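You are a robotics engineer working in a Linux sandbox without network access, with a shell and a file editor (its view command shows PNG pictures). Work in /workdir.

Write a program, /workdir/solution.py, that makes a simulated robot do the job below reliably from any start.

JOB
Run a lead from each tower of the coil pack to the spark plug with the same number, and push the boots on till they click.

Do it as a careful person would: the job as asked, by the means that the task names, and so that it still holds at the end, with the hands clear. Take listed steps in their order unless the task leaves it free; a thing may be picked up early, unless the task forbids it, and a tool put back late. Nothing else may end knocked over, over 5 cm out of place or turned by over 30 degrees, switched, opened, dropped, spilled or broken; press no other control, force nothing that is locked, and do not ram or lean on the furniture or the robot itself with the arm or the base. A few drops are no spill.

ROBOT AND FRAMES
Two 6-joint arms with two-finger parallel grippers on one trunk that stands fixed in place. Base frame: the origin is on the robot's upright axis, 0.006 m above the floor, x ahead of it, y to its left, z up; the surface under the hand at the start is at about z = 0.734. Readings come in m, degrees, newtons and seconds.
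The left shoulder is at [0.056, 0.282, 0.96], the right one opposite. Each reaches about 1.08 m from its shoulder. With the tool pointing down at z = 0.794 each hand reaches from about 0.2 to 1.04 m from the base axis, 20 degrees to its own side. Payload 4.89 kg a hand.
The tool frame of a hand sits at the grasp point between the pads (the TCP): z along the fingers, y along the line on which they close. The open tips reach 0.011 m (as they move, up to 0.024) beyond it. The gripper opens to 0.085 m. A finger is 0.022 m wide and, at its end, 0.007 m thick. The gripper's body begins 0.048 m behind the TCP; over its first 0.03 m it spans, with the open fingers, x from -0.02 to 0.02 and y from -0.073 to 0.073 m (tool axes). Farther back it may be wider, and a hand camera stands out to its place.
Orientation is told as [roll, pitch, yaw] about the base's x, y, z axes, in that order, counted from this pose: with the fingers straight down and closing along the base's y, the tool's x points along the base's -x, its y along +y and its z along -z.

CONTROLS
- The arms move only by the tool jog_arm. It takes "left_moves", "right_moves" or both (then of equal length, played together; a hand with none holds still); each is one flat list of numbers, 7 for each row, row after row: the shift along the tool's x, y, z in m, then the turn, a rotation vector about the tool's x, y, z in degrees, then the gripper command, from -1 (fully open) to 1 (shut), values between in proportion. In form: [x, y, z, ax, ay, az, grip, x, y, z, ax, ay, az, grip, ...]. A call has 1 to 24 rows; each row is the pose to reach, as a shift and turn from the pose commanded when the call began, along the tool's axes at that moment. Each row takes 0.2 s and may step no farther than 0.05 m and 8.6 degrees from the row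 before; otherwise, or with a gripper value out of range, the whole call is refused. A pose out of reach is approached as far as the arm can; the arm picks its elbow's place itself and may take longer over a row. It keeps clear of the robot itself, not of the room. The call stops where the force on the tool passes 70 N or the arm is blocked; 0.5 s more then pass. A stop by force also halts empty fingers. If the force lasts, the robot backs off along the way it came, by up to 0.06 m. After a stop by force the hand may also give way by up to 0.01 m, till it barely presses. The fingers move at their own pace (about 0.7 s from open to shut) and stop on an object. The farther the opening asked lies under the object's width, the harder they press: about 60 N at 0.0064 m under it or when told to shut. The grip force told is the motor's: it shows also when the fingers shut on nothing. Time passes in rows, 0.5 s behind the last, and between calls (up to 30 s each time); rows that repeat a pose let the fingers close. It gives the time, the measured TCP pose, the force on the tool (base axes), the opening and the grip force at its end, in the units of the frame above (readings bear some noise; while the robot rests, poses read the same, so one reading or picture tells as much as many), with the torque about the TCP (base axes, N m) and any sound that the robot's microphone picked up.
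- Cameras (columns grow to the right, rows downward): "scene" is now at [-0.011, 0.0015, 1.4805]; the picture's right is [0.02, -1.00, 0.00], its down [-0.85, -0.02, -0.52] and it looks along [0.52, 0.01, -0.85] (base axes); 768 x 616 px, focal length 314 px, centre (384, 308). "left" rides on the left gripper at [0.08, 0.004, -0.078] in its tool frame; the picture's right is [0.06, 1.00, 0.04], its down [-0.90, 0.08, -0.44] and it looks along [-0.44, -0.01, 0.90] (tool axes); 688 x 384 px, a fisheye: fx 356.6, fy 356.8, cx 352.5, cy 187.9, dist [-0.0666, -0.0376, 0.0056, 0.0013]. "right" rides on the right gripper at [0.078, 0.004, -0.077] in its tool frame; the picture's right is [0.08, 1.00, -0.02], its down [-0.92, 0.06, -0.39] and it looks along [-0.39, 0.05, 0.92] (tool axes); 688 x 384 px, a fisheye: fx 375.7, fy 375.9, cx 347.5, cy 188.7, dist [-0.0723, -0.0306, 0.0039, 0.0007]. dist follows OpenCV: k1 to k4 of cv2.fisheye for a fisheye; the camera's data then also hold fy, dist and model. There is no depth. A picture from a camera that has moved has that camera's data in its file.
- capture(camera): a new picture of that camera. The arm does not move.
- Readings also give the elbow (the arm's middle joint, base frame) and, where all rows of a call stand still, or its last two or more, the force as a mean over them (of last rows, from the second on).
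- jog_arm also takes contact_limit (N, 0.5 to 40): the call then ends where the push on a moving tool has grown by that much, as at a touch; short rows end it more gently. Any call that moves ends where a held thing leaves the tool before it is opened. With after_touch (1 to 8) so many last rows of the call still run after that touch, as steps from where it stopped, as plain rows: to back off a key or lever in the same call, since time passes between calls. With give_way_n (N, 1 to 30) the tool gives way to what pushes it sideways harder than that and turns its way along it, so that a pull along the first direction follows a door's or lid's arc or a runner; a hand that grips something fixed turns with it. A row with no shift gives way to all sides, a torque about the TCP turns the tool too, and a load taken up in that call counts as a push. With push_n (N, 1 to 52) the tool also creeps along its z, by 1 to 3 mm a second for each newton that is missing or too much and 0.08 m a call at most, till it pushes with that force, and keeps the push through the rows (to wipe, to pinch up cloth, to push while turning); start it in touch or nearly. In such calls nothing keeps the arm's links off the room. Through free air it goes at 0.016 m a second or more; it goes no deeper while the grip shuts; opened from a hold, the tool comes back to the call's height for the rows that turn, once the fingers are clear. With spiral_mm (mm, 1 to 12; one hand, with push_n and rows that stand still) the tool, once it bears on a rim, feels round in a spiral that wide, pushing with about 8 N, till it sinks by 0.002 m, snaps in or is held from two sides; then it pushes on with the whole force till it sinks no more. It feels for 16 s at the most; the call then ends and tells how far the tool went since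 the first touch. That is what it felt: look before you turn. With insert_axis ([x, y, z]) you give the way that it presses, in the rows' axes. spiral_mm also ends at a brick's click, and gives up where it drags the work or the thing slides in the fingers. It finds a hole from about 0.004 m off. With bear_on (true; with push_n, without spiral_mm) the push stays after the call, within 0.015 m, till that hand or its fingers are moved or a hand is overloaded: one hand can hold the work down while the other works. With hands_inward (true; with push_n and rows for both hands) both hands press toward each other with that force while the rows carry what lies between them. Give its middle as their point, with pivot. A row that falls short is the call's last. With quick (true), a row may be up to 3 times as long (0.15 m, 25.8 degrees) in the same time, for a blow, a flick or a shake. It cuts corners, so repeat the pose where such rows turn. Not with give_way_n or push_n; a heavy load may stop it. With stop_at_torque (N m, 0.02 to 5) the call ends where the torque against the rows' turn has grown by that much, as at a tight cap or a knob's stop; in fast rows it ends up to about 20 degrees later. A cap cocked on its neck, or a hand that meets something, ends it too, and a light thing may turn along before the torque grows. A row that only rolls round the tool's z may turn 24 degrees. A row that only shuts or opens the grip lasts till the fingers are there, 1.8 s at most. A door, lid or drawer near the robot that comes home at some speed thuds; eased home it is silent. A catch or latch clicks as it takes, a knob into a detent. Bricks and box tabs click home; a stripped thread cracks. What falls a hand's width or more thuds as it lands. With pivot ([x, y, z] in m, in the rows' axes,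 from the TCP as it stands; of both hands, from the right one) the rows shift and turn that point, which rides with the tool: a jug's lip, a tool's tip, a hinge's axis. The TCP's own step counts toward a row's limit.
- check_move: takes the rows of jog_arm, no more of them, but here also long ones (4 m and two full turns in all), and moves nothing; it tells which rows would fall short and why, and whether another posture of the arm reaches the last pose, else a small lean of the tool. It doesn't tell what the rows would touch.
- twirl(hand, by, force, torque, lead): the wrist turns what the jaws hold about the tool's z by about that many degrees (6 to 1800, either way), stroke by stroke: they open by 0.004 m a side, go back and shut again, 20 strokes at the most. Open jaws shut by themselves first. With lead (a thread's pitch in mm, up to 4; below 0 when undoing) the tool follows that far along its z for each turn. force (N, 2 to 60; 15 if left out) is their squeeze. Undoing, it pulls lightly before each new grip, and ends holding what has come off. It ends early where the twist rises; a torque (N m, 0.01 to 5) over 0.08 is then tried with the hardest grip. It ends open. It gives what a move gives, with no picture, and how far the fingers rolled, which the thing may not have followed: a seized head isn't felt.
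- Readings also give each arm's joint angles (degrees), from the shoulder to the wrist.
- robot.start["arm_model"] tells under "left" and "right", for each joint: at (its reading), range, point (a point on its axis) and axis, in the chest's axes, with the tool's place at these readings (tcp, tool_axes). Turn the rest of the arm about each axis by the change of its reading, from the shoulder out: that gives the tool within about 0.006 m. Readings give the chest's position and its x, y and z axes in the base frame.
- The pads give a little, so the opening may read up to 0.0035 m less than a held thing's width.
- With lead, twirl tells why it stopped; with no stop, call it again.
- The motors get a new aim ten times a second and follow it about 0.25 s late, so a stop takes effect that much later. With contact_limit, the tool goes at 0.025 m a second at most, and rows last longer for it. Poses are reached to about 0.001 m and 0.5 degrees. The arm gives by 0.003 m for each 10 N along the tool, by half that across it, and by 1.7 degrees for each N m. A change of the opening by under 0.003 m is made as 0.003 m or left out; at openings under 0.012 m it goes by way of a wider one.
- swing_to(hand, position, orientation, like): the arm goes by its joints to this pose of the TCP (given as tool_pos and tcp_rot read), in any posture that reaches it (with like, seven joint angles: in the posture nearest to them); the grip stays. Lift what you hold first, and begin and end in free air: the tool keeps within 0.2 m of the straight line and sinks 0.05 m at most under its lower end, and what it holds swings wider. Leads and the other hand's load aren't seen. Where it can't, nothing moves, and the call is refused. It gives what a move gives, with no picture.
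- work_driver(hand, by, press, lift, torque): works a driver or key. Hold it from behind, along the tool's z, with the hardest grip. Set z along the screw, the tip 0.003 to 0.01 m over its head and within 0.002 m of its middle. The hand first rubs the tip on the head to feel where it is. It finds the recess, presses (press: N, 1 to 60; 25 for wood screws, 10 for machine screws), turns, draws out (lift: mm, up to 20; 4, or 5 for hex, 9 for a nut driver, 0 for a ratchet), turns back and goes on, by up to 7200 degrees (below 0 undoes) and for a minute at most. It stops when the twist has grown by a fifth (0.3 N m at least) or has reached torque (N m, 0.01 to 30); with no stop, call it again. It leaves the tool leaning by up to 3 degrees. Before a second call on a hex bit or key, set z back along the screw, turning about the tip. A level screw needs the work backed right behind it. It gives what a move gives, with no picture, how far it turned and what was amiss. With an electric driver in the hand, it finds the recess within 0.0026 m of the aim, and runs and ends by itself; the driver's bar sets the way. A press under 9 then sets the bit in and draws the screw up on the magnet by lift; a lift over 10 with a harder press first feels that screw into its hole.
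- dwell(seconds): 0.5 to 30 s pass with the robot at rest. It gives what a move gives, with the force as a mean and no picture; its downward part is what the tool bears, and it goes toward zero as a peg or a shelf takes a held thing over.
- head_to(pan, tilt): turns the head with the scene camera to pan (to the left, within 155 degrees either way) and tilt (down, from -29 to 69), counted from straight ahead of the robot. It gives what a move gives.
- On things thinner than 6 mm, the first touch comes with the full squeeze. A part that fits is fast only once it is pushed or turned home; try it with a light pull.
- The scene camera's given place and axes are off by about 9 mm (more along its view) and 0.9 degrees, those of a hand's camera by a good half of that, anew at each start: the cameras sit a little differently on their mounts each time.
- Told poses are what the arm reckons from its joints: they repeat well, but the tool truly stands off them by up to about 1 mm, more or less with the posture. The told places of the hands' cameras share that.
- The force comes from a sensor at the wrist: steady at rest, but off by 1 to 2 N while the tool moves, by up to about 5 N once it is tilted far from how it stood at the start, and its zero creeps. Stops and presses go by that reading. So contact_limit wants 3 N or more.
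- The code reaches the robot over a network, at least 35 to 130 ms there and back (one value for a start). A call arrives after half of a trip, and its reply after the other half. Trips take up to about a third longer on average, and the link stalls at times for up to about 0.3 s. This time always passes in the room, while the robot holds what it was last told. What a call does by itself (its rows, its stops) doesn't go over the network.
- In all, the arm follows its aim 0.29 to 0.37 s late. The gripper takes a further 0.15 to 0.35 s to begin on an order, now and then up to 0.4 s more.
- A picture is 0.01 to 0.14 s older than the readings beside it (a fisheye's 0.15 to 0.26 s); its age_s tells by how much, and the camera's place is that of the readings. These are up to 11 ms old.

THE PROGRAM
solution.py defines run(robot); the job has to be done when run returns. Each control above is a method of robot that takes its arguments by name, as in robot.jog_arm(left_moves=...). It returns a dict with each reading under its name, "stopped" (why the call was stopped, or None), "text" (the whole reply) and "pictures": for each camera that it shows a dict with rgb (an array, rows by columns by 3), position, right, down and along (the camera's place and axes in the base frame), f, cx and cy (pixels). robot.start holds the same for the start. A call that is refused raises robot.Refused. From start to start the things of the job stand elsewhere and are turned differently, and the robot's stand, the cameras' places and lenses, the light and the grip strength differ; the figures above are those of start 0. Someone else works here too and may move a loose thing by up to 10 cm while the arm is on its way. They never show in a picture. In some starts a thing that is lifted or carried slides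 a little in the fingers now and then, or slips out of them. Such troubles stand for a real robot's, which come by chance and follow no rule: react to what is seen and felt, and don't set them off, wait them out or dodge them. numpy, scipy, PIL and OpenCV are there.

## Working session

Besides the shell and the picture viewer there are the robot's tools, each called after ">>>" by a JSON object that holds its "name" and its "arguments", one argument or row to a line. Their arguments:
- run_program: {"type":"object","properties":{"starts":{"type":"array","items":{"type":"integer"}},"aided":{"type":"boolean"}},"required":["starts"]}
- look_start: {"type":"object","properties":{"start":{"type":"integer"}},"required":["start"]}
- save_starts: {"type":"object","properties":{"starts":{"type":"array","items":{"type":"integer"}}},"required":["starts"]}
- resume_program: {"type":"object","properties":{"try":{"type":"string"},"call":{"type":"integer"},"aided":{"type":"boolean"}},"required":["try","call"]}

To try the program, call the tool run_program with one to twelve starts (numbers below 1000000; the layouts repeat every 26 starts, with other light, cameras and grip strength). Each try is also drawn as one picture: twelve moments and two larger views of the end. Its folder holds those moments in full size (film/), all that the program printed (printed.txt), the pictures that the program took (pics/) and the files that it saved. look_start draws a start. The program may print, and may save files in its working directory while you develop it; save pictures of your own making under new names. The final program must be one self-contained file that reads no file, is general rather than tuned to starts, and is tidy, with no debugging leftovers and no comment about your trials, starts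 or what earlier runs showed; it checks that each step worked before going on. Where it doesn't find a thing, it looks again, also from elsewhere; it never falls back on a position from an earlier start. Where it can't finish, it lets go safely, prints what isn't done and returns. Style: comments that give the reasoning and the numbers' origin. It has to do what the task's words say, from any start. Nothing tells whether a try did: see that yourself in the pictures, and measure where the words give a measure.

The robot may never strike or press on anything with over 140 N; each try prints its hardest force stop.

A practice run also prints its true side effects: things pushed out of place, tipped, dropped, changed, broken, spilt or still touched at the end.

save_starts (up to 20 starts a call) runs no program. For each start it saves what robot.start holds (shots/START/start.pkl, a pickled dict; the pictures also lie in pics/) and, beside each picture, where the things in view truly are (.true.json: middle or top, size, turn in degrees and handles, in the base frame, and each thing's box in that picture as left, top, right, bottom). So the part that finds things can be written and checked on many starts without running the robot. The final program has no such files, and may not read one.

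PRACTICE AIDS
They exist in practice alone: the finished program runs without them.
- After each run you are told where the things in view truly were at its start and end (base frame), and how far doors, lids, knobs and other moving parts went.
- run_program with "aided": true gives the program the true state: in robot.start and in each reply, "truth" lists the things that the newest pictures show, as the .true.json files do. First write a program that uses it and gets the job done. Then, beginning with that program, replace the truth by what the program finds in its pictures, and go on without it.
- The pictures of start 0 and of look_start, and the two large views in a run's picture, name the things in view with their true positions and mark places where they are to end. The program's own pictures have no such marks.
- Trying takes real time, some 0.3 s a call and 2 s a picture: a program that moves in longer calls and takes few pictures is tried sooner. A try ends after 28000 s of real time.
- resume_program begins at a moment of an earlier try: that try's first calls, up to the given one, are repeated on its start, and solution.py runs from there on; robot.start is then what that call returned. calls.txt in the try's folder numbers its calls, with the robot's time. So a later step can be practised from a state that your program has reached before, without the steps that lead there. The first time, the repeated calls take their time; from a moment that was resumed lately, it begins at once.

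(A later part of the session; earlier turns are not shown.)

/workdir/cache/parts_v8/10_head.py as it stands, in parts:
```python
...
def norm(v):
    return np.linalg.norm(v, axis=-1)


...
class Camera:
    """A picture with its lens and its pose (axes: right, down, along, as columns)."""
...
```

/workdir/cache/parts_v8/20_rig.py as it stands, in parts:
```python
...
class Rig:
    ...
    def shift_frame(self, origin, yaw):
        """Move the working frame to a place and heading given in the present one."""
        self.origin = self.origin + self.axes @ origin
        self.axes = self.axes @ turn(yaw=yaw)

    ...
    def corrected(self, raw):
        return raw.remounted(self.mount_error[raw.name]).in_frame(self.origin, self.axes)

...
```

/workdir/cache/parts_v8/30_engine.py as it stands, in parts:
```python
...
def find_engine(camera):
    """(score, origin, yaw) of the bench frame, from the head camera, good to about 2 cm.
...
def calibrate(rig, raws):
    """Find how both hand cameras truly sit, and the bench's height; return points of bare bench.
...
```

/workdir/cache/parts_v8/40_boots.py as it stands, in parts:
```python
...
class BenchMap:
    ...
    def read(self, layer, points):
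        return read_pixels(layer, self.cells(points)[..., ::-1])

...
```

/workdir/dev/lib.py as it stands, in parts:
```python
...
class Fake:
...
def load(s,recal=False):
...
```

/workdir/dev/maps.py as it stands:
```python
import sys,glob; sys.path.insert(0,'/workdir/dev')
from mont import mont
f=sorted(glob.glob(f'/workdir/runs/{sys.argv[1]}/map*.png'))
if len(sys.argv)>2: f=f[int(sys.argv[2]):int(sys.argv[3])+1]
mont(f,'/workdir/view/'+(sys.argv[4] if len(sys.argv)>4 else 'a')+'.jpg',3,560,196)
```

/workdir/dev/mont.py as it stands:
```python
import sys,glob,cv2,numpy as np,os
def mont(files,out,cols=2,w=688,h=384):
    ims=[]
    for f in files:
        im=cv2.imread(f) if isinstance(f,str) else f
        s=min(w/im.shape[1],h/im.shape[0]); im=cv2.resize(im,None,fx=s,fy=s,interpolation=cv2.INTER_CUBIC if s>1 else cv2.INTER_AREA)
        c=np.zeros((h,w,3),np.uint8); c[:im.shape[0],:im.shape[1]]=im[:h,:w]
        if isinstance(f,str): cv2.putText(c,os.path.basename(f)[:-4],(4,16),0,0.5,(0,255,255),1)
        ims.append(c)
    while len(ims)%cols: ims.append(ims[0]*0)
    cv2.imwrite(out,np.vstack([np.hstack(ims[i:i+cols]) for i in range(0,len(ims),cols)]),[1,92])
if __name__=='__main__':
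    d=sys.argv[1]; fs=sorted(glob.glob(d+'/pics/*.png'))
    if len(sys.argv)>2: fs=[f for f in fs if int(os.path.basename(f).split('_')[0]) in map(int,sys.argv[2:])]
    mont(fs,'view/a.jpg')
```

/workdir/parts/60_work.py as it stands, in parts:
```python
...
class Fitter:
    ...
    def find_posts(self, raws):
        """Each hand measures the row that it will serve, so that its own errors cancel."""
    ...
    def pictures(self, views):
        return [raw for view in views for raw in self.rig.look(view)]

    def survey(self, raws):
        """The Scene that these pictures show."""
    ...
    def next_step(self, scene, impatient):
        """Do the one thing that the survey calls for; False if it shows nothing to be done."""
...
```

View /workdir/runs/038_start5999/film.png

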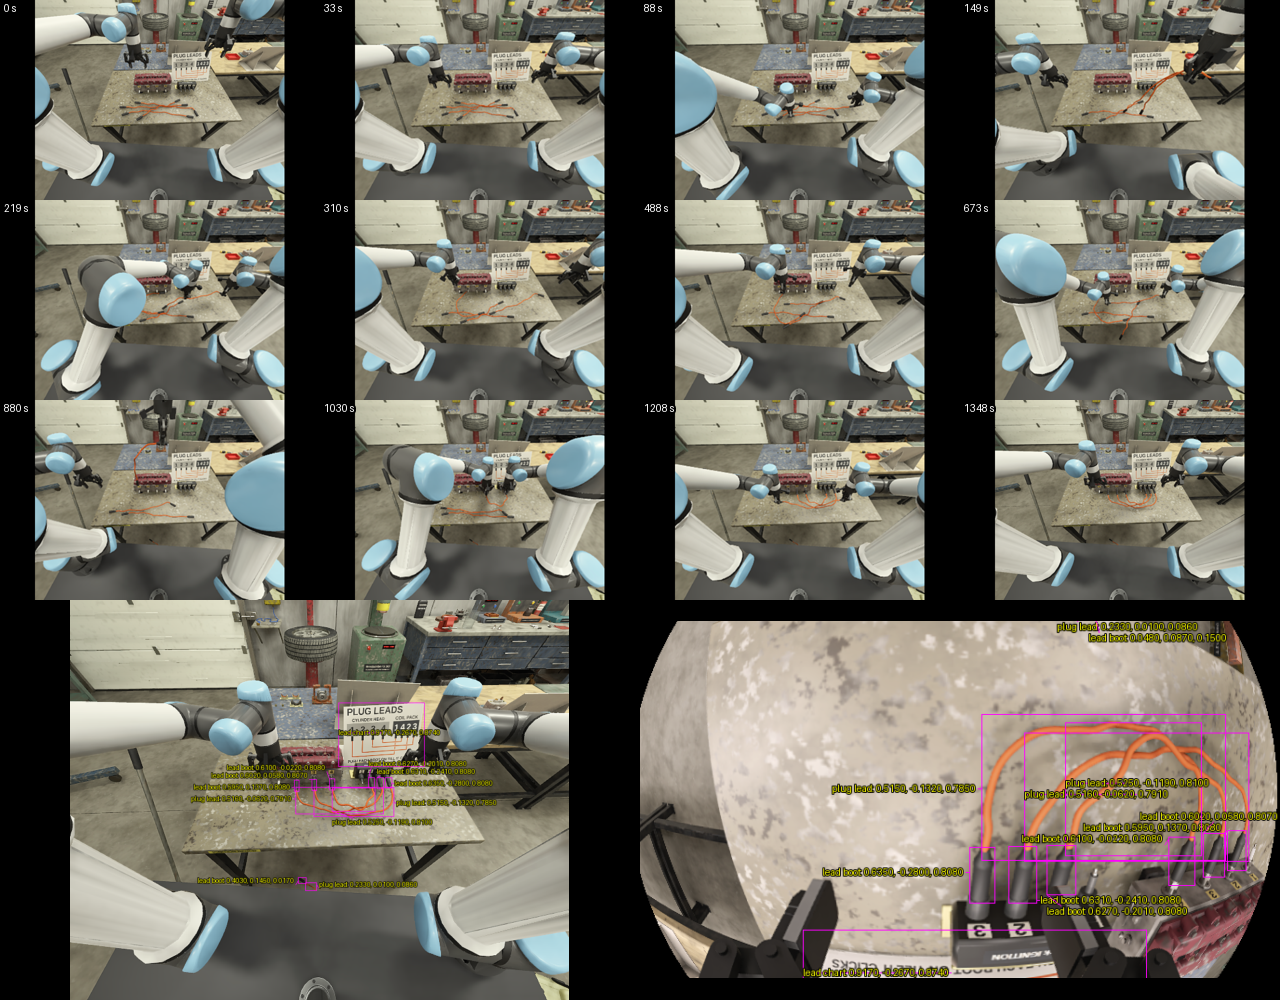

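```bash
cd /workdir && cp solution.py cache/final_v8.py && ls runs/038_start5999/pics | wc -l && head -50 runs/038_start5999/calls.txt | cut -c1-80 | tr '\n' ';' && cat runs/038_start5999/pics/$(ls runs/038_start5999/pics | grep json | sed -n 10p)
```

```text
662
1 2.2 s jog_arm;2 2.3 s capture;3 6.1 s jog_arm;4 6.2 s capture;5 6.4 s capture;6 8.1 s jog_arm;7 8.2 s capture;8 8.3 s capture;9 10.1 s jog_arm;10 10.3 s capture;11 10.4 s capture;12 12.9 s jog_arm;13 13.0 s capture;14 13.2 s capture;15 15.5 s jog_arm;16 15.6 s capture;17 15.7 s capture;18 20.2 s jog_arm;19 20.4 s capture;20 20.5 s capture;21 22.4 s jog_arm;22 22.6 s capture;23 22.7 s capture;24 26.4 s jog_arm;25 26.6 s capture;26 26.7 s capture;27 28.5 s jog_arm;28 28.6 s capture;29 28.7 s capture;30 30.6 s jog_arm;31 30.7 s capture;32 30.8 s capture;33 32.8 s jog_arm;34 32.9 s capture;35 33.0 s capture;36 34.5 s jog_arm;37 34.6 s capture;38 34.7 s capture;39 36.5 s jog_arm;40 36.6 s capture;41 36.7 s capture;42 52.6 s jog_arm;43 54.6 s jog_arm;44 54.7 s capture;45 54.8 s capture;46 57.4 s jog_arm;47 60.2 s jog_arm;48 62.0 s jog_arm;49 66.5 s jog_arm;50 76.8 s jog_arm;{"position": [0.5147, -0.1969, 0.9502], "right": [-0.1519, 0.9883, -0.0101], "down": [0.4469, 0.0779, 0.8912], "along": [0.8816, 0.1309, -0.4535], "f": 348.5, "cx": 336.4, "cy": 182.0, "fy": 348.7, "dist": [-0.0748, -0.0143, 0.0028, 0.0011], "model": "fisheye", "age_s": 0.212}
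```

>>> {"name": "save_starts", "arguments": {
  "starts": [5999]
}}

```text
shots/5999: start.pkl, pics/000_scene.true.json, pics/000_right.true.json, pics/000_left.true.json
```

```bash
cd /workdir && cat > dev/replay.py <<'E'
"""Rebuild surveys, maps and plans of a try of the final build from its pictures."""
exec(open('/workdir/dev/lib.py').read())
import json
from PIL import Image
run=sys.argv[1]; s=int(run.split('start')[1]); os.chdir(f'/workdir/runs/{run}')
exec(open('/workdir/dev/tail.py').read())
start=pickle.load(open(f'/workdir/shots/{s}/start.pkl','rb')); pickle.dump(start,open('start.pkl','wb'))
calls=[l.split() for l in open('calls.txt')]; kinds=''.join(c[3][0] for c in calls)
def pic(n):
    f,=glob.glob(f'pics/{n:03d}_*.png'); d=json.load(open(f[:-3]+'json')); d['rgb']=np.array(Image.open(f).convert('RGB')); return Camera(f.split('_')[1][:-4],d)
F=Fitter(Fake(start)); rig=F.rig
_,o,y=find_engine(rig.corrected(pic(2))); rig.shift_frame(o,y)
ns=[i+1 for i,k in enumerate(kinds) if k=='c'][1:]
raws=[pic(n) for n in ns[:26]]; bare=calibrate(rig,raws); F.find_posts(raws[:6]); F.edges=np.percentile((bare-rig.origin)@rig.axes,1,axis=0)[:2]-.012
first=raws[14].pos; print('edges',F.edges)
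for i,n in enumerate(ns):
    f,=glob.glob(f'pics/{n:03d}_*.json')
    if 'left' in f and norm(np.array(json.load(open(f))['position'])-first)<.01:
        rig.reply=dict(start,time_s=float(calls[ns[i+11]-1][1])); print('call',ns[i+11])
        if len(sys.argv)>2 and rig.reply['time_s']>float(sys.argv[2]): break
        sc=F.survey([pic(m) for m in ns[i:i+12]]); F.take=lambda g:False; F.next_step(sc,False); sys.stdout.flush()
E
timeout 570 python3 dev/replay.py 038_start5999 900 > /tmp/r.txt; grep -v " L \|plans" /tmp/r.txt | sed 's/array//g' | cut -c1-220; python3 dev/maps.py 038_start5999 0 14
```

```text
Traceback (most recent call last):
  File "/workdir/dev/replay.py", line 14, in <module>
    raws=[pic(n) for n in ns[:26]]; bare=calibrate(rig,raws); F.find_posts(raws[:6]); F.edges=np.percentile((bare-rig.origin)@rig.axes,1,axis=0)[:2]-.012
          ~~~^^^
  File "/workdir/dev/replay.py", line 10, in pic
    f,=glob.glob(f'pics/{n:03d}_*.png'); d=json.load(open(f[:-3]+'json')); d['rgb']=np.array(Image.open(f).convert('RGB')); return Camera(f.split('_')[1][:-4],d)
    ^^
ValueError: not enough values to unpack (expected 1, got 0)
Traceback (most recent call last):
  File "/workdir/dev/maps.py", line 5, in <module>
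    mont(f,'/workdir/view/'+(sys.argv[4] if len(sys.argv)>4 else 'a')+'.jpg',3,560,196)
    ~~~~^^^^^^^^^^^^^^^^^^^^^^^^^^^^^^^^^^^^^^^^^^^^^^^^^^^^^^^^^^^^^^^^^^^^^^^^^^^^^^^
  File "/workdir/dev/mont.py", line 11, in mont
    cv2.imwrite(out,np.vstack([np.hstack(ims[i:i+cols]) for i in range(0,len(ims),cols)]),[1,92])
                    ~~~~~~~~~^^^^^^^^^^^^^^^^^^^^^^^^^^^^^^^^^^^^^^^^^^^^^^^^^^^^^^^^^^^^
ValueError: need at least one array to concatenate
```

View /workdir/view/a.jpg

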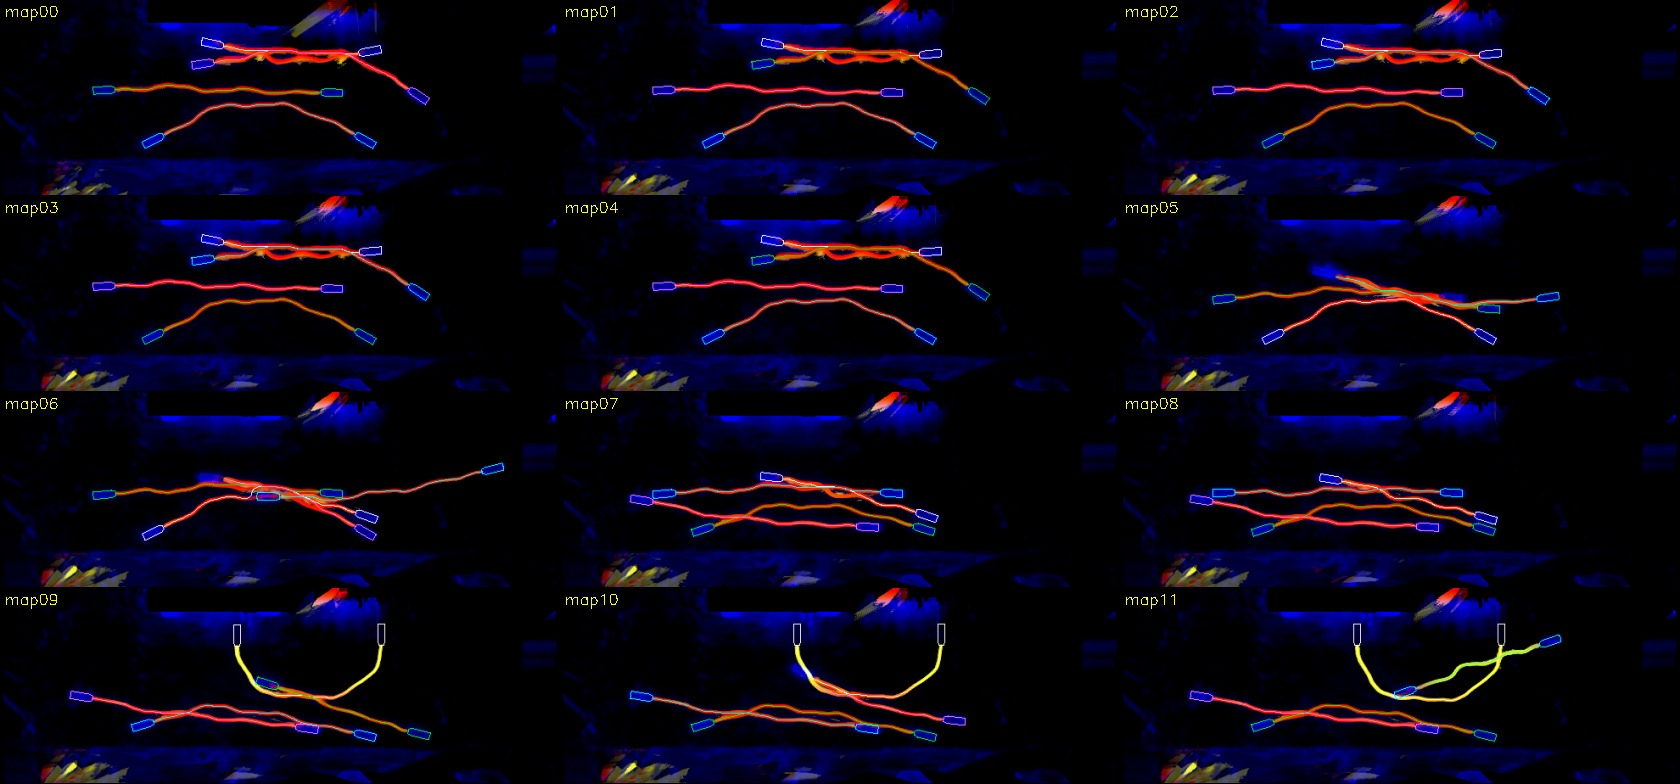

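```bash
cd /workdir && cmp solution.py cache/final_v8.py && echo same && ls runs/038_start5999 && ls runs/038_start5999/pics | head -40 && cat dev/replay.py && cat runs/038_start5999/printed.txt
```

```text
same
calls.txt
film
film.png
pics
printed.txt
solution.py
start.pkl
000_left.json
000_left.png
000_right.json
000_right.png
000_scene.json
000_scene.png
002_scene.json
002_scene.png
004_left.json
004_left.png
005_right.json
005_right.png
008_left.json
008_left.png
009_right.json
009_right.png
011_left.json
011_left.png
012_right.json
012_right.png
014_left.json
014_left.png
015_right.json
015_right.png
018_left.json
018_left.png
019_right.json
019_right.png
022_left.json
022_left.png
023_right.json
023_right.png
025_left.json
025_left.png
026_right.json
026_right.png
029_left.json
029_left.png
030_right.json
030_right.png
"""Rebuild surveys, maps and plans of a try of the final build from its pictures."""
exec(open('/workdir/dev/lib.py').read())
import json
from PIL import Image
run=sys.argv[1]; s=int(run.split('start')[1]); os.chdir(f'/workdir/runs/{run}')
exec(open('/workdir/dev/tail.py').read())
start=pickle.load(open(f'/workdir/shots/{s}/start.pkl','rb')); pickle.dump(start,open('start.pkl','wb'))
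calls=[l.split() for l in open('calls.txt')]; kinds=''.join(c[3][0] for c in calls)
def pic(n):
    f,=glob.glob(f'pics/{n:03d}_*.png'); d=json.load(open(f[:-3]+'json')); d['rgb']=np.array(Image.open(f).convert('RGB')); return Camera(f.split('_')[1][:-4],d)
F=Fitter(Fake(start)); rig=F.rig
_,o,y=find_engine(rig.corrected(pic(2))); rig.shift_frame(o,y)
ns=[i+1 for i,k in enumerate(kinds) if k=='c'][1:]
raws=[pic(n) for n in ns[:26]]; bare=calibrate(rig,raws); F.find_posts(raws[:6]); F.edges=np.percentile((bare-rig.origin)@rig.axes,1,axis=0)[:2]-.012
first=raws[14].pos; print('edges',F.edges)
for i,n in enumerate(ns):
    f,=glob.glob(f'pics/{n:03d}_*.json')
    if 'left' in f and norm(np.array(json.load(open(f))['position'])-first)<.01:
        rig.reply=dict(start,time_s=float(calls[ns[i+11]-1][1])); print('call',ns[i+11])
        if len(sys.argv)>2 and rig.reply['time_s']>float(sys.argv[2]): break
        sc=F.survey([pic(m) for m in ns[i:i+12]]); F.take=lambda g:False; F.next_step(sc,False); sys.stdout.flush()
plugs from left to right: [1, 2, 3, 4]
towers from left to right: [1, 4, 2, 3]
plug 4: click heard; holds at a pull of 4 N
tower 4: click heard; holds at a pull of 3 N
plug 3: click heard; holds at a pull of 4 N
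tower 3: click heard; holds at a pull of 6 N
plug 2: click heard; holds at a pull of 3 N
tower 2: click heard; holds at a pull of 4 N
not finished (no lead was found that a hand can take); no boot is fast on: plug 1, tower 1
```

```bash
cd /workdir && head -80 runs/038_start5999/calls.txt | cut -c1-200; wc -l runs/038_start5999/calls.txt; wc -l parts/*
```

```text
1 2.2 s jog_arm
2 2.3 s capture
3 6.1 s jog_arm
4 6.2 s capture
5 6.4 s capture
6 8.1 s jog_arm
7 8.2 s capture
8 8.3 s capture
9 10.1 s jog_arm
10 10.3 s capture
11 10.4 s capture
12 12.9 s jog_arm
13 13.0 s capture
14 13.2 s capture
15 15.5 s jog_arm
16 15.6 s capture
17 15.7 s capture
18 20.2 s jog_arm
19 20.4 s capture
20 20.5 s capture
21 22.4 s jog_arm
22 22.6 s capture
23 22.7 s capture
24 26.4 s jog_arm
25 26.6 s capture
26 26.7 s capture
27 28.5 s jog_arm
28 28.6 s capture
29 28.7 s capture
30 30.6 s jog_arm
31 30.7 s capture
32 30.8 s capture
33 32.8 s jog_arm
34 32.9 s capture
35 33.0 s capture
36 34.5 s jog_arm
37 34.6 s capture
38 34.7 s capture
39 36.5 s jog_arm
40 36.6 s capture
41 36.7 s capture
42 52.6 s jog_arm
43 54.6 s jog_arm
44 54.7 s capture
45 54.8 s capture
46 57.4 s jog_arm
47 60.2 s jog_arm
48 62.0 s jog_arm
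49 66.5 s jog_arm
50 76.8 s jog_arm
51 78.3 s jog_arm
52 79.2 s jog_arm
53 82.7 s jog_arm
54 85.7 s jog_arm
55 87.2 s jog_arm
56 88.5 s jog_arm
57 90.2 s jog_arm
58 91.9 s jog_arm
59 93.2 s jog_arm
60 96.5 s jog_arm
61 98.6 s jog_arm
62 98.7 s capture
63 98.8 s capture
64 100.6 s jog_arm
65 100.7 s capture
66 100.8 s capture
67 102.5 s jog_arm
68 102.7 s capture
69 102.8 s capture
70 104.7 s jog_arm
71 104.8 s capture
72 104.9 s capture
73 106.5 s jog_arm
74 106.6 s capture
75 106.7 s capture
76 108.5 s jog_arm
77 108.6 s capture
78 108.8 s capture
79 120.0 s jog_arm
80 122.0 s jog_arm
921 runs/038_start5999/calls.txt
  190 parts/10_head.py
  186 parts/20_rig.py
  143 parts/30_engine.py
   84 parts/35_labels.py
  250 parts/40_boots.py
  151 parts/45_leads.py
  348 parts/50_plan.py
  544 parts/60_work.py
 1896 total
```

```bash
cd /workdir && python3 - <<'EOF'
s=open('dev/replay.py').read()
s=s.replace("def pic(n):\n    f,=glob.glob(f'pics/{n:03d}_*.png');","files=sorted((f for f in glob.glob('pics/*.png') if not f.startswith('pics/000')),key=lambda f:int(f[5:].split('_')[0]))\ncaps=[i+1 for i,c in enumerate(calls) if c[3]=='capture']; print(len(files),len(caps)); FILE=dict(zip(caps,files))\ndef pic(n):\n    f=FILE[n];")
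s=s.replace("ns=[i+1 for i,k in enumerate(kinds) if k=='c'][1:]","ns=caps[1:]")
s=s.replace("f,=glob.glob(f'pics/{n:03d}_*.json')","f=FILE[n][:-3]+'json'")
open('dev/replay.py','w').write(s)
EOF
awk '{print $4}' runs/038_start5999/calls.txt | sort | uniq -c; cat dev/lib.py | head -40; timeout 560 python3 dev/replay.py 038_start5999 950 2>&1 | cut -c1-260 | tail -150
```

```text
    328 capture
    593 jog_arm
import glob,pickle,os,sys,time
for _f in sorted(glob.glob('/workdir/parts/*.py')): exec(compile(open(_f).read(),_f,'exec'))
sys.path.insert(0,'/workdir/dev')
from mont import mont
np.set_printoptions(precision=4,suppress=True,linewidth=180)
def log(*a): print("  .",*a)
class Fake:
    def __init__(s,start): s.start=start
def cam_from(d):
    c=Camera.__new__(Camera); c.__dict__.update(d); return c
def data_path(s):
    return sorted(glob.glob(f'/workdir/runs/0[01]?_start{s}/data.pkl'))[-1]
def load(s,recal=False):
    D=pickle.load(open(data_path(s),'rb'))
    rig=Rig(Fake(D['start'])); rig.origin,rig.axes=D['origin'],D['axes']
    raws=[cam_from(d) for d in D['raws']]
    c=f'/workdir/cache/cal{s}.pkl'
    if recal or not os.path.exists(c):
        b=calibrate(rig,raws); pickle.dump((rig.origin,rig.axes,rig.mount_error,b),open(c,'wb'))
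    rig.origin,rig.axes,rig.mount_error,b=pickle.load(open(c,'rb'))
    return rig,raws,D['truth'],b
def true_leads(truth,rig=None):
    f=(lambda p:(np.array(p)-rig.origin)@rig.axes) if rig else np.array
    out=[]; B=[f(x['centre']) for x in truth if x['name']=='lead boot']
    for x in truth:
        if x['name']=='plug lead':
            e=[]
            for c in (f(x['corners'][0]),f(x['corners'][2])):
                b=min(B,key=lambda b:abs(np.linalg.norm(b-c)-.026)); e.append((b,unit(b-c)))
            out.append(sorted(e,key=lambda q:-q[0][1]))
    return out
def load2(s):
    rig,raws,truth,b=load(s); rig.origin,rig.axes,pl,pr=pickle.load(open(f'/workdir/cache/frame{s}.pkl','rb'))
    return rig,[rig.corrected(r) for r in raws],true_leads(truth,rig),(b-rig.origin)@rig.axes
def survey_of(run,n):
    D=pickle.load(open(f'/workdir/runs/{run}/survey{n:02d}.pkl','rb')); D['cams']=[cam_from(c) for c in D['cams']]; return D

def scene_of(run,n):
    """(Fitter, Scene) of a survey, cached."""
    D=survey_of(run,n); s=int(run.split('start')[1]); p=f'/workdir/runs/{run}/start.pkl'
328 328
plugs from left to right: [1, 2, 3, 4]
towers from left to right: [1, 4, 2, 3]
edges [-0.3076 -0.7093]
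call 41
=== survey 0 robot 37 real 10 MB 378
  . L 0.488 (0.488, 0.0, 1.0) [(array([-0.231,  0.227,  0.01 ]), 108), (array([-0.276, -0.299,  0.009]), -104)]
  . L 0.49 (0.49, 0.0, 1.1) [(array([-0.162,  0.258,  0.009]), 88), (array([-0.16 , -0.279,  0.01 ]), -87)]
  . L 0.486 (0.486, 0.0, 2.1) [(array([-0.119,  0.135,  0.01 ]), 80), (array([-0.246, -0.356,  0.009]), -167)]
  . L 0.323 (0.323, 0.0, 1.8) [(array([-0.273,  0.106,  0.01 ]), 125), (array([-0.111, -0.221,  0.009]), -63)]
  . plans [(3, 0, True, [1, 2], [1, 2]), (1, 0, True, [1, 3, 2], []), (2, 0, True, [1, 3, 2], [1]), (0, 0, True, [1, 3, 2], [3])]
  . moves [(0.167, 1, 'carry'), (0.308, 1, 'hoist'), (0.282, 1, 'hoist'), (1.262, 2, 'carry'), (1.125, 2, 'hoist')]
  . step carry 1 [('l', array([-0.162,  0.258,  0.009]), 88, [], True), ('r', array([-0.16 , -0.279,  0.01 ]), -87, [], True)] [(array([-0.256,  0.015]), 99), (array([-0.181, -0.515]), -83)] 98
```

```bash
cd /workdir && cat parts/50_plan.py
```

```text
# ---------------------------------------------------------------------------------------------
# Planning: where to take hold, and what to move where
# ---------------------------------------------------------------------------------------------

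class Grip:
    """A hand's pose for taking a boot or, with boot=None, the cable at `point`.

    The thing runs along `yaw`, and so does the tool's -x. From there the tool is turned by `tilt`:
    it leans sideways, leans away from its camera, and stands askew.
    """

    def __init__(self, hand, point, yaw, tilt=(0, 0, 0), boot=None):
        self.hand, self.point, self.yaw, self.tilt, self.boot = hand, point, yaw, tilt, boot
        self.axes = tool_axes(*np.add(tilt, (0, 0, yaw)))
        self.opening = (0.025 if boot else 0.016) \
            + 2 * FINGER_HALF_WIDTH * abs(np.tan(np.radians(tilt[2])))
        # The tips go 6.5 mm past the thing's middle, or as far as the bench lets them.
        corner = np.abs(self.axes[2, :2]) @ (FINGER_HALF_WIDTH, self.opening / 2 + FINGER_THICKNESS)
        past = min(0.0065, (point[2] - max(corner, 0.0005)) / -self.axes[2, 2])
        self.position = point + self.axes[:, 2] * (past - finger_reach(self.opening))

    def pose(self, lift=0.0):
        return drawn_back(self.position, self.axes, lift)

    def pose_at(self, place, swing):
        """The pose that holds the thing over another place, turned, with a boot 3 mm in the air."""
        point = np.r_[place[:2], BOOT_RADIUS + 0.003]
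        return point + turn(yaw=swing) @ (self.position - self.point), turn(yaw=swing) @ self.axes


# Where to lay a lead: how poor the place is, the hands' poses there, and the way to its left end.
Place = collections.namedtuple("Place", "drawback poses direction")
# What to do with a lead ("fit", "carry", "hoist" or "drag"), by which grips, and to which Place.
Step = collections.namedtuple("Step", "action lead grips place")


def side_by_side(grips):
    """Whether there is room for both hands at once, with their cameras, from fingers to wrists."""
    return all((grips["left"].pose(lift)[0] - grips["right"].pose(lift)[0])[1] > 0.25
               for lift in (0.0, 0.25))


def gaps(places, groups):
    """How far places are, seen from above, from the nearest point in any group; 0.04 m at most."""
    if not groups:
        return np.full(places.shape[:-1], 0.04)
    tree = cKDTree(np.vstack(groups)[:, :2])
    return np.minimum(tree.query(places[..., :2], distance_upper_bound=0.04)[0], 0.04)


def shortfall(lack):
    """The cost of lacking some room. Each need has some 15 mm to spare; beyond that it soars."""
    lack = np.maximum(lack, 0)
    return lack + lack ** 2 / 0.015


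@functools.cache
def hand_points(opening, lens):
    """Points all through the gripper and its camera's housing, in tool axes."""
    housing = np.add(lens, [(-0.02, -0.02, -0.03), (0.025, 0.02, 0.01)])
    return np.vstack([box_points(*box, 0.012) for box in (*gripper_boxes(opening), housing)])


class Zone:
    """The patch of bench between some points and the engine, rounded out to a convex shape."""
    OUTWARD = np.transpose([turn(yaw=yaw)[:, 0] for yaw in range(90, 271, 10)])

    def __init__(self, points):
        self.bounds = (np.vstack(points) @ self.OUTWARD).max(0)

    def clearance(self, points):
        """How far points lie outside; below 0 inside."""
        return (points @ self.OUTWARD - self.bounds).max(-1)


class Scene:
    """What one survey showed."""
    LOOP_HEIGHT = 0.025     # cable above this height hangs in the air

    def __init__(self, rig, posts, edges, cable, fitted, loose, misses):
        """`fitted` is {number: lead}; `cable` holds points on all the cable that was seen."""
        self.rig, self.posts, self.edges, self.loose = rig, posts, edges, loose
        self.fitted = list(fitted.values())
        self.misses = np.reshape(misses, (-1, 3))
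        self.stray = cable[gaps(cable, [lead.line for lead in self.fitted + loose]) > 0.009]
        # The posts and the fitted leads overhang part of the bench. Each further lead will bow
        # out like half an ellipse, 0.12 m beyond its boots.
        tips = [post - POST_TIP * X for post in posts.values()]
        self.overhead = tips + [lead.line for lead in self.fitted]
        angles = np.linspace(0, np.pi, 40)[:, None]
        self.bows = {}
        for number in set(DIGITS) - set(fitted):
            plug, tower = (posts[hand, number] for hand in HANDS)
            self.bows[number] = (plug + tower) / 2 + (plug - tower) / 2 * np.cos(angles) \
                - (POST_SEAT + 2 * BOOT_HALF + 0.12 * np.sin(angles)) * X
        self.under_posts, self.covered = Zone(tips), Zone(self.overhead)
        self.needed = Zone(self.overhead + list(self.bows.values()))

    def number_for(self, lead):
        """The short lead spans only the nearest pair of posts, so no other may take that pair."""
        numbers = sorted(DIGITS, key=lambda n: norm(self.posts["left", n] - self.posts["right", n]))
        numbers = numbers[:1] if lead.true_length == CABLE_LENGTHS[0] else numbers[1:]
        return next((number for number in numbers if number in self.bows), None)

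    # ----- how the leads lie -----

    def obstacles(self, lead):
        """Points on the middle line of all cable but this lead's. A boot is three strands."""
        strands = level_grid(np.linspace(-0.018, 0.023, 10), (-0.0055, 0, 0.0055), 0.0055)
        others = [other for other in self.fitted + self.loose if other is not lead]
        return np.vstack([self.stray] + [other.course for other in others]
                         + [boot.place(strands.reshape(-1, 3))
                            for other in others for boot in other.boots.values() if boot])

    def riders(self, lead):
        """The loose leads that would be lifted along with this one."""
        return {other for other in self.loose if other is not lead and lead.lies_under(other)}

    def trapped(self, lead):
        return any(lead.lies_under(other) for other in self.fitted)

    def on_the_edge(self, lead):
        return lead.line[:, 0].min() < self.edges[0] + 0.005

    def in_the_way(self, lead, zone):
        """Whether this lead would be shut in if fitted leads were to overhang the zone."""
        free = all(self.grip_on(lead, hand) for hand in HANDS)
        return zone.clearance(lead.ends if free else lead.line).min() < 0.03

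    def way_out(self, lead, zone, hand):
        """How far the hand has to, and can, draw the lead toward the robot and out of a zone."""
        position, axes = self.rig.pose(hand)
        spot = lead.line[norm((lead.line - position) * (0.1, 1, 0)).argmin()]
        way = 0.0
        while zone.clearance(lead.line + (position[0] - spot[0] - way) * X).min() < 0.025 \
                and self.rig.reach_margin(hand, position - (way + 0.01) * X, axes) > 0.004:
            way += 0.01
        return way

    # ----- taking hold -----

    def misses_near(self, point):
        return np.sum(norm(self.misses - point) < 0.02)

    def reachable(self, hand, position, axes, opening):
        """Whether the arm gets there with gripper and camera 4 mm clear of the engine."""
        way_in = np.array([drawn_back(position, axes, lift)[0] for lift in (0, 0.03, 0.06, 0.1)])
        if self.rig.reach_margin(hand, way_in, axes).min() < 0.004:
            return False
        low, high = engine_boxes().swapaxes(0, 1)
        own_points = hand_points(opening, tuple(self.rig.told_mount[hand].pos)) @ axes.T
        for points in way_in[:, None] + own_points:
            points = points[points[:, 0] > -POST_TIP - 0.004, None]
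            if np.all((points > low - 0.004) & (points < high + 0.004), axis=-1).any():
                return False
        return True

    def crowded(self, grip, obstacles):
        """Whether a finger would land on other cable, or a hanging cable be lifted along."""
        along, across, _ = np.abs((obstacles - grip.point) @ turn(yaw=grip.yaw)).T
        under = (along < FINGER_HALF_WIDTH + CABLE_RADIUS + 0.001) \
            & (across < grip.opening / 2 + FINGER_THICKNESS + CABLE_RADIUS) \
            & (obstacles[:, 2] > grip.point[2] - 0.012)
        over = (along < 0.03) & (across < 0.035) \
            & (obstacles[:, 2] > max(self.LOOP_HEIGHT, grip.point[2]))
        return np.sum(under | over) > 1

    def grip_on(self, lead, hand):
        """The grip by which the hand can fit its end of the lead, other leads apart; or None."""
        boot = lead.boots[hand]
        if boot is None or abs(boot.axis[2]) > 0.25 or self.misses_near(boot.centre) >= 2 \
                or abs(heading(boot.axis) - 90 * SIDE[hand]) > 100 \
                or self.covered.clearance(boot.centre) < 0 and self.trapped(lead):
            return None
        grip = Grip(hand, boot.centre, heading(boot.axis), boot=boot)
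        return grip if self.reachable(hand, *grip.pose(), grip.opening) else None

    def fitting_grips(self, lead):
        """{hand: grip} on both boots, if the lead can be fitted as it lies; else None."""
        grips, obstacles = {hand: self.grip_on(lead, hand) for hand in HANDS}, self.obstacles(lead)
        free = all(grip and not self.crowded(grip, obstacles) for grip in grips.values())
        return grips if free and side_by_side(grips) else None

    def handle_for(self, lead, hand):
        """(strain, grip): the hand's best hold on a lead, as near its own end as can be."""
        course = lead.course[::SIDE[hand]]
        spots = [(0.04 + 0.005 * k, course[k], heading(course[k - 3] - course[k + 3]), None)
                 for k in range(4, len(course) - 4)]
        spots += [(0.0 if end == hand else lead.length, boot.centre, heading(boot.axis), boot)
                  for end, boot in lead.boots.items() if boot]
        obstacles, trapped, options = self.obstacles(lead), self.trapped(lead), []
        for distance, point, yaw, boot in spots:
            strain = distance + 0.35 * self.misses_near(point) \
                + 0.15 * (point[2] > self.LOOP_HEIGHT) + 0.15 * (not lead.boots[hand]) \
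                + 0.5 * self.crowded(Grip(hand, point, yaw, boot=boot), obstacles) \
                + 0.5 * (trapped and self.covered.clearance(point) < 0.02)
            # Reaching over 0.45 m across, the arms would begin to meet.
            strain += max(0.0, SIDE[hand] * (self.rig.shoulder(hand) - point)[1] - 0.45)
            # At a greater lean one finger meets the bench before the other pad has a hold.
            leans = np.multiply((0, 1, -1, 2, -2), 9 if boot else 4.5)
            options += [(strain + 0.003 * np.abs(tilt).sum() + 0.01 * (way * SIDE[hand] < 0),
                         point, way, tilt, boot)
                        for way in (yaw, wrap(yaw + 180))
                        for tilt in itertools.product(leans, (0, 10, 20, 30), (0, 15, -15))]
        for strain, *hold in sorted(options, key=lambda option: option[0]):
            grip = Grip(hand, *hold)
            if self.reachable(hand, *grip.pose(), grip.opening):
                return strain, grip
        return np.inf, None

    # ----- finding room -----

    def drawback(self, lead, lines, zone, spared):
        """By how much (m) each of many places of a lead's line falls short of being a good one.

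        Its boots have to be free to take and outside the zone, and it must not lie on the leads
        that are to be `spared`.
        """
        front, right = self.edges
        places = np.concatenate([lines[:, [5, -6]], lines[:, ::4]], axis=1)     # the boots first
        x, y, _ = places.T
        others = [other for other in self.loose if other is not lead]
        cables = gaps(places, [self.obstacles(lead)])
        boots = gaps(places, [other.ends for other in others])
        spared = gaps(places, [other.line for other in others if other in spared])
        wishes = [2 * (0.025 - cables.min(1)), 5 * np.maximum(0.025 - cables, 0).mean(1),
                  6 * (0.025 - spared.min(1))]
        needs = [1.5 * (front + 0.05 - x.min(0)), 1.5 * (right + 0.05 - y.min(0)),
                 y.max(0) - 0.38, x.max(0) + 0.06, 0.04 - boots.min(1)]
        for k, hand in enumerate(HANDS):
            reach = self.rig.reach_margin(hand, places[:, k] * (1, 1, 0) + 0.026 * Z,
                                          tool_axes(yaw=90 * SIDE[hand]))
            # Lying across, the gripper's body needs 0.07 m of room in front of the posts.
            by_posts = np.min([x[k] + 0.122, 0.22 - y[k], y[k] + 0.45], axis=0)
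            needs += [by_posts, 0.03 - reach, 0.05 - zone.clearance(places[:, k]),
                      0.04 - cables[:, k]]
        if zone is not self.covered:
            # A lead that has to wait had better be out of the way of all that are still to come.
            clearance = self.needed.clearance(places)
            wishes += [0.4 * (0.05 - clearance[:, :2].min(1)),
                       -0.3 * np.minimum(clearance, 0).mean(1)]
        return np.maximum(wishes, 0).sum(0) + shortfall(needs).sum(0)

    def room_for(self, lead, grips, zone, spared=()):
        """The best Place in which to lay a lead out straight with these grips, or None."""
        spots = {hand: norm(lead.line - grip.point).argmin() for hand, grip in grips.items()}
        middles = box_points((self.edges[0] + 0.04, -0.55, 0.0), (-0.08, 0.25, 0.0), 0.0101)
        middles = middles[norm(middles - lead.line.mean(0)) > 0.025]
        spacing, inward = 0.0048, 30    # a lone hand goes by the course of the next 0.15 m of cable
        if len(grips) == 2:
            # Two hands leave 30 mm of slack, so that the cable is never pulled taut.
            steps, span = spots["right"] - spots["left"], grips["left"].point - grips["right"].point
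            spacing, inward = max(0.005 * steps - 0.03, norm(span)) / steps, 5
        yaws = {hand: heading(SIDE[hand] * (lead.line[k] - lead.line[k::SIDE[hand]][:inward][-1]))
                for hand, k in spots.items()}
        along = spacing * (len(lead.line) // 2 - np.arange(len(lead.line)))
        options = []
        for swing in range(-32, 33, 4):
            turns = {hand: wrap(90 + swing - yaw) for hand, yaw in yaws.items()}
            # The wrist can't turn on through its limit, which lies half a turn from straight ahead.
            if any(abs(grip.yaw + turns[hand]) > 180 for hand, grip in grips.items()):
                continue
            line = np.outer(along, turn(yaw=swing) @ Y)
            lines = middles[:, None] + line
            costs = self.drawback(lead, lines, zone, spared) \
                + 0.03 * norm(middles - lead.line.mean(0))
            if len(grips) == 1:
                # A lone hand begins over the far end, which must not lie far across. A kink can
                # make that end land 0.08 m off its place, so it is kept well inside the edge.
                hand, = grips
                far = lines[:, ::SIDE[hand]][:, -1]
                across = SIDE[hand] * (self.rig.shoulder(hand) - far)[:, 1]
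                costs += 2 * np.maximum(across - 0.55, 0)
                costs += shortfall(self.edges[0] + 0.1 - far[:, 0])
            poses = {hand: grips[hand].pose_at(line[k], turns[hand]) for hand, k in spots.items()}
            options += [(cost, middle, poses, swing) for cost, middle in zip(costs, middles)]
        for cost, middle, poses, swing in sorted(options, key=lambda option: option[0])[:1500]:
            poses = {hand: (position + middle, axes) for hand, (position, axes) in poses.items()}
            if all(self.reachable(hand, *pose, RELEASE_OPEN) for hand, pose in poses.items()):
                return Place(cost, poses, turn(yaw=swing) @ Y)
        return None

    # ----- choosing the next step -----

    def moves_of(self, lead, zone, spared):
        """(cost, Step) for each way of bringing a lead to a better place."""
        grips = self.fitting_grips(lead)
        present = self.drawback(lead, lead.line[None], zone, spared)[0] if grips else np.inf
        handles = [(0.0, grips[hand]) if grips else self.handle_for(lead, hand) for hand in HANDS]
        grips = {grip.hand: grip for _, grip in handles if grip}
        holds = []
        if len(grips) == 2 and all(lead.boots.values()) and side_by_side(grips):
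            # Two hands place a lead best, but what lies on it comes along. From one, it slides off.
            holds.append((0.2 * sum(strain for strain, _ in handles) + 0.2 * len(self.riders(lead)),
                          "carry", grips))
        for strain, grip in handles:
            if grip is None:
                continue
            by_its_end = norm(grip.point - lead.whole().ends[HANDS.index(grip.hand)]) < 0.1
            # Dragged this far out, a lead's lagging ends have just come clear of the engine.
            way = min(-0.17, np.vstack(self.overhead)[:, 0].min() - 0.04) - grip.point[0]
            if by_its_end and (way > -0.03 or self.under_posts.clearance(lead.line).min() > 0.01):
                holds.append((0.06 + 0.2 * strain, "hoist", {grip.hand: grip}))
            elif abs(way) > 0.03 and not self.on_the_edge(lead):
                # Taken near its middle, both of its ends follow.
                place = Place(0.2 - 0.3 * norm(lead.ends - grip.point).min(),
                              {grip.hand: grip.pose_at(grip.point + way * X, 0)}, Y)
                yield place.drawback + 0.2 * strain, Step("drag", lead, {grip.hand: grip}, place)
        for strain, action, hold in holds:
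            place = self.room_for(lead.whole(), hold, zone, spared)
            if place and place.drawback < present - 0.03:
                yield place.drawback + strain, Step(action, lead, hold, place)

    def next_step(self, impatient):
        """The Step that brings the next lead nearest to being fitted; None if there is none.

        A fitted lead hangs low over the bench and would shut in the boots under it. So the leads
        in its way are first laid elsewhere, the upper ones before those under them. So is any that
        might slide off the bench, and last the lead itself, if its boots can't be taken as it lies.
        """
        plans = []
        for goal in self.loose:
            number = self.number_for(goal)
            zone = Zone(self.overhead + [self.bows[number]]) if number else self.needed
            grips = number and self.fitting_grips(goal)
            first = self.riders(goal) | {lead for lead in self.loose if lead is not goal and (
                self.on_the_edge(lead) or self.in_the_way(lead, zone))}
            for _ in self.loose:
                first = first.union(*map(self.riders, first))
            # Of two that take as many moves, the one nearer the engine goes first.
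            effort = len(first) + (not grips) - goal.line[:, 0].mean()
            plans.append((effort, goal, grips, first, zone))
        plans.sort(key=lambda plan: plan[0])
        log("plans", [(self.loose.index(p[1]), p[1].age, bool(p[2]), [self.loose.index(l) for l in p[3]], [self.loose.index(l) for l in self.riders(p[1])]) for p in plans])
        fits = [Step("fit", goal, grips, None) for _, goal, grips, _, _ in plans if grips]
        for _, goal, grips, first, zone in [] if impatient and fits else plans:
            if grips and not first:
                return Step("fit", goal, grips, None)
            moves = [(cost + len(self.riders(lead)) - 0.5 * self.on_the_edge(lead), step)
                     for lead in self.loose if lead in (first or {goal})
                     for cost, step in self.moves_of(lead, self.covered if lead is goal else zone,
                                                     first | {goal})]
            log("moves", [(round(m[0], 3), self.loose.index(m[1].lead), m[1].action) for m in moves])
            if moves:
                return min(moves, key=lambda move: move[0])[1]
        return fits[0] if fits else None
```

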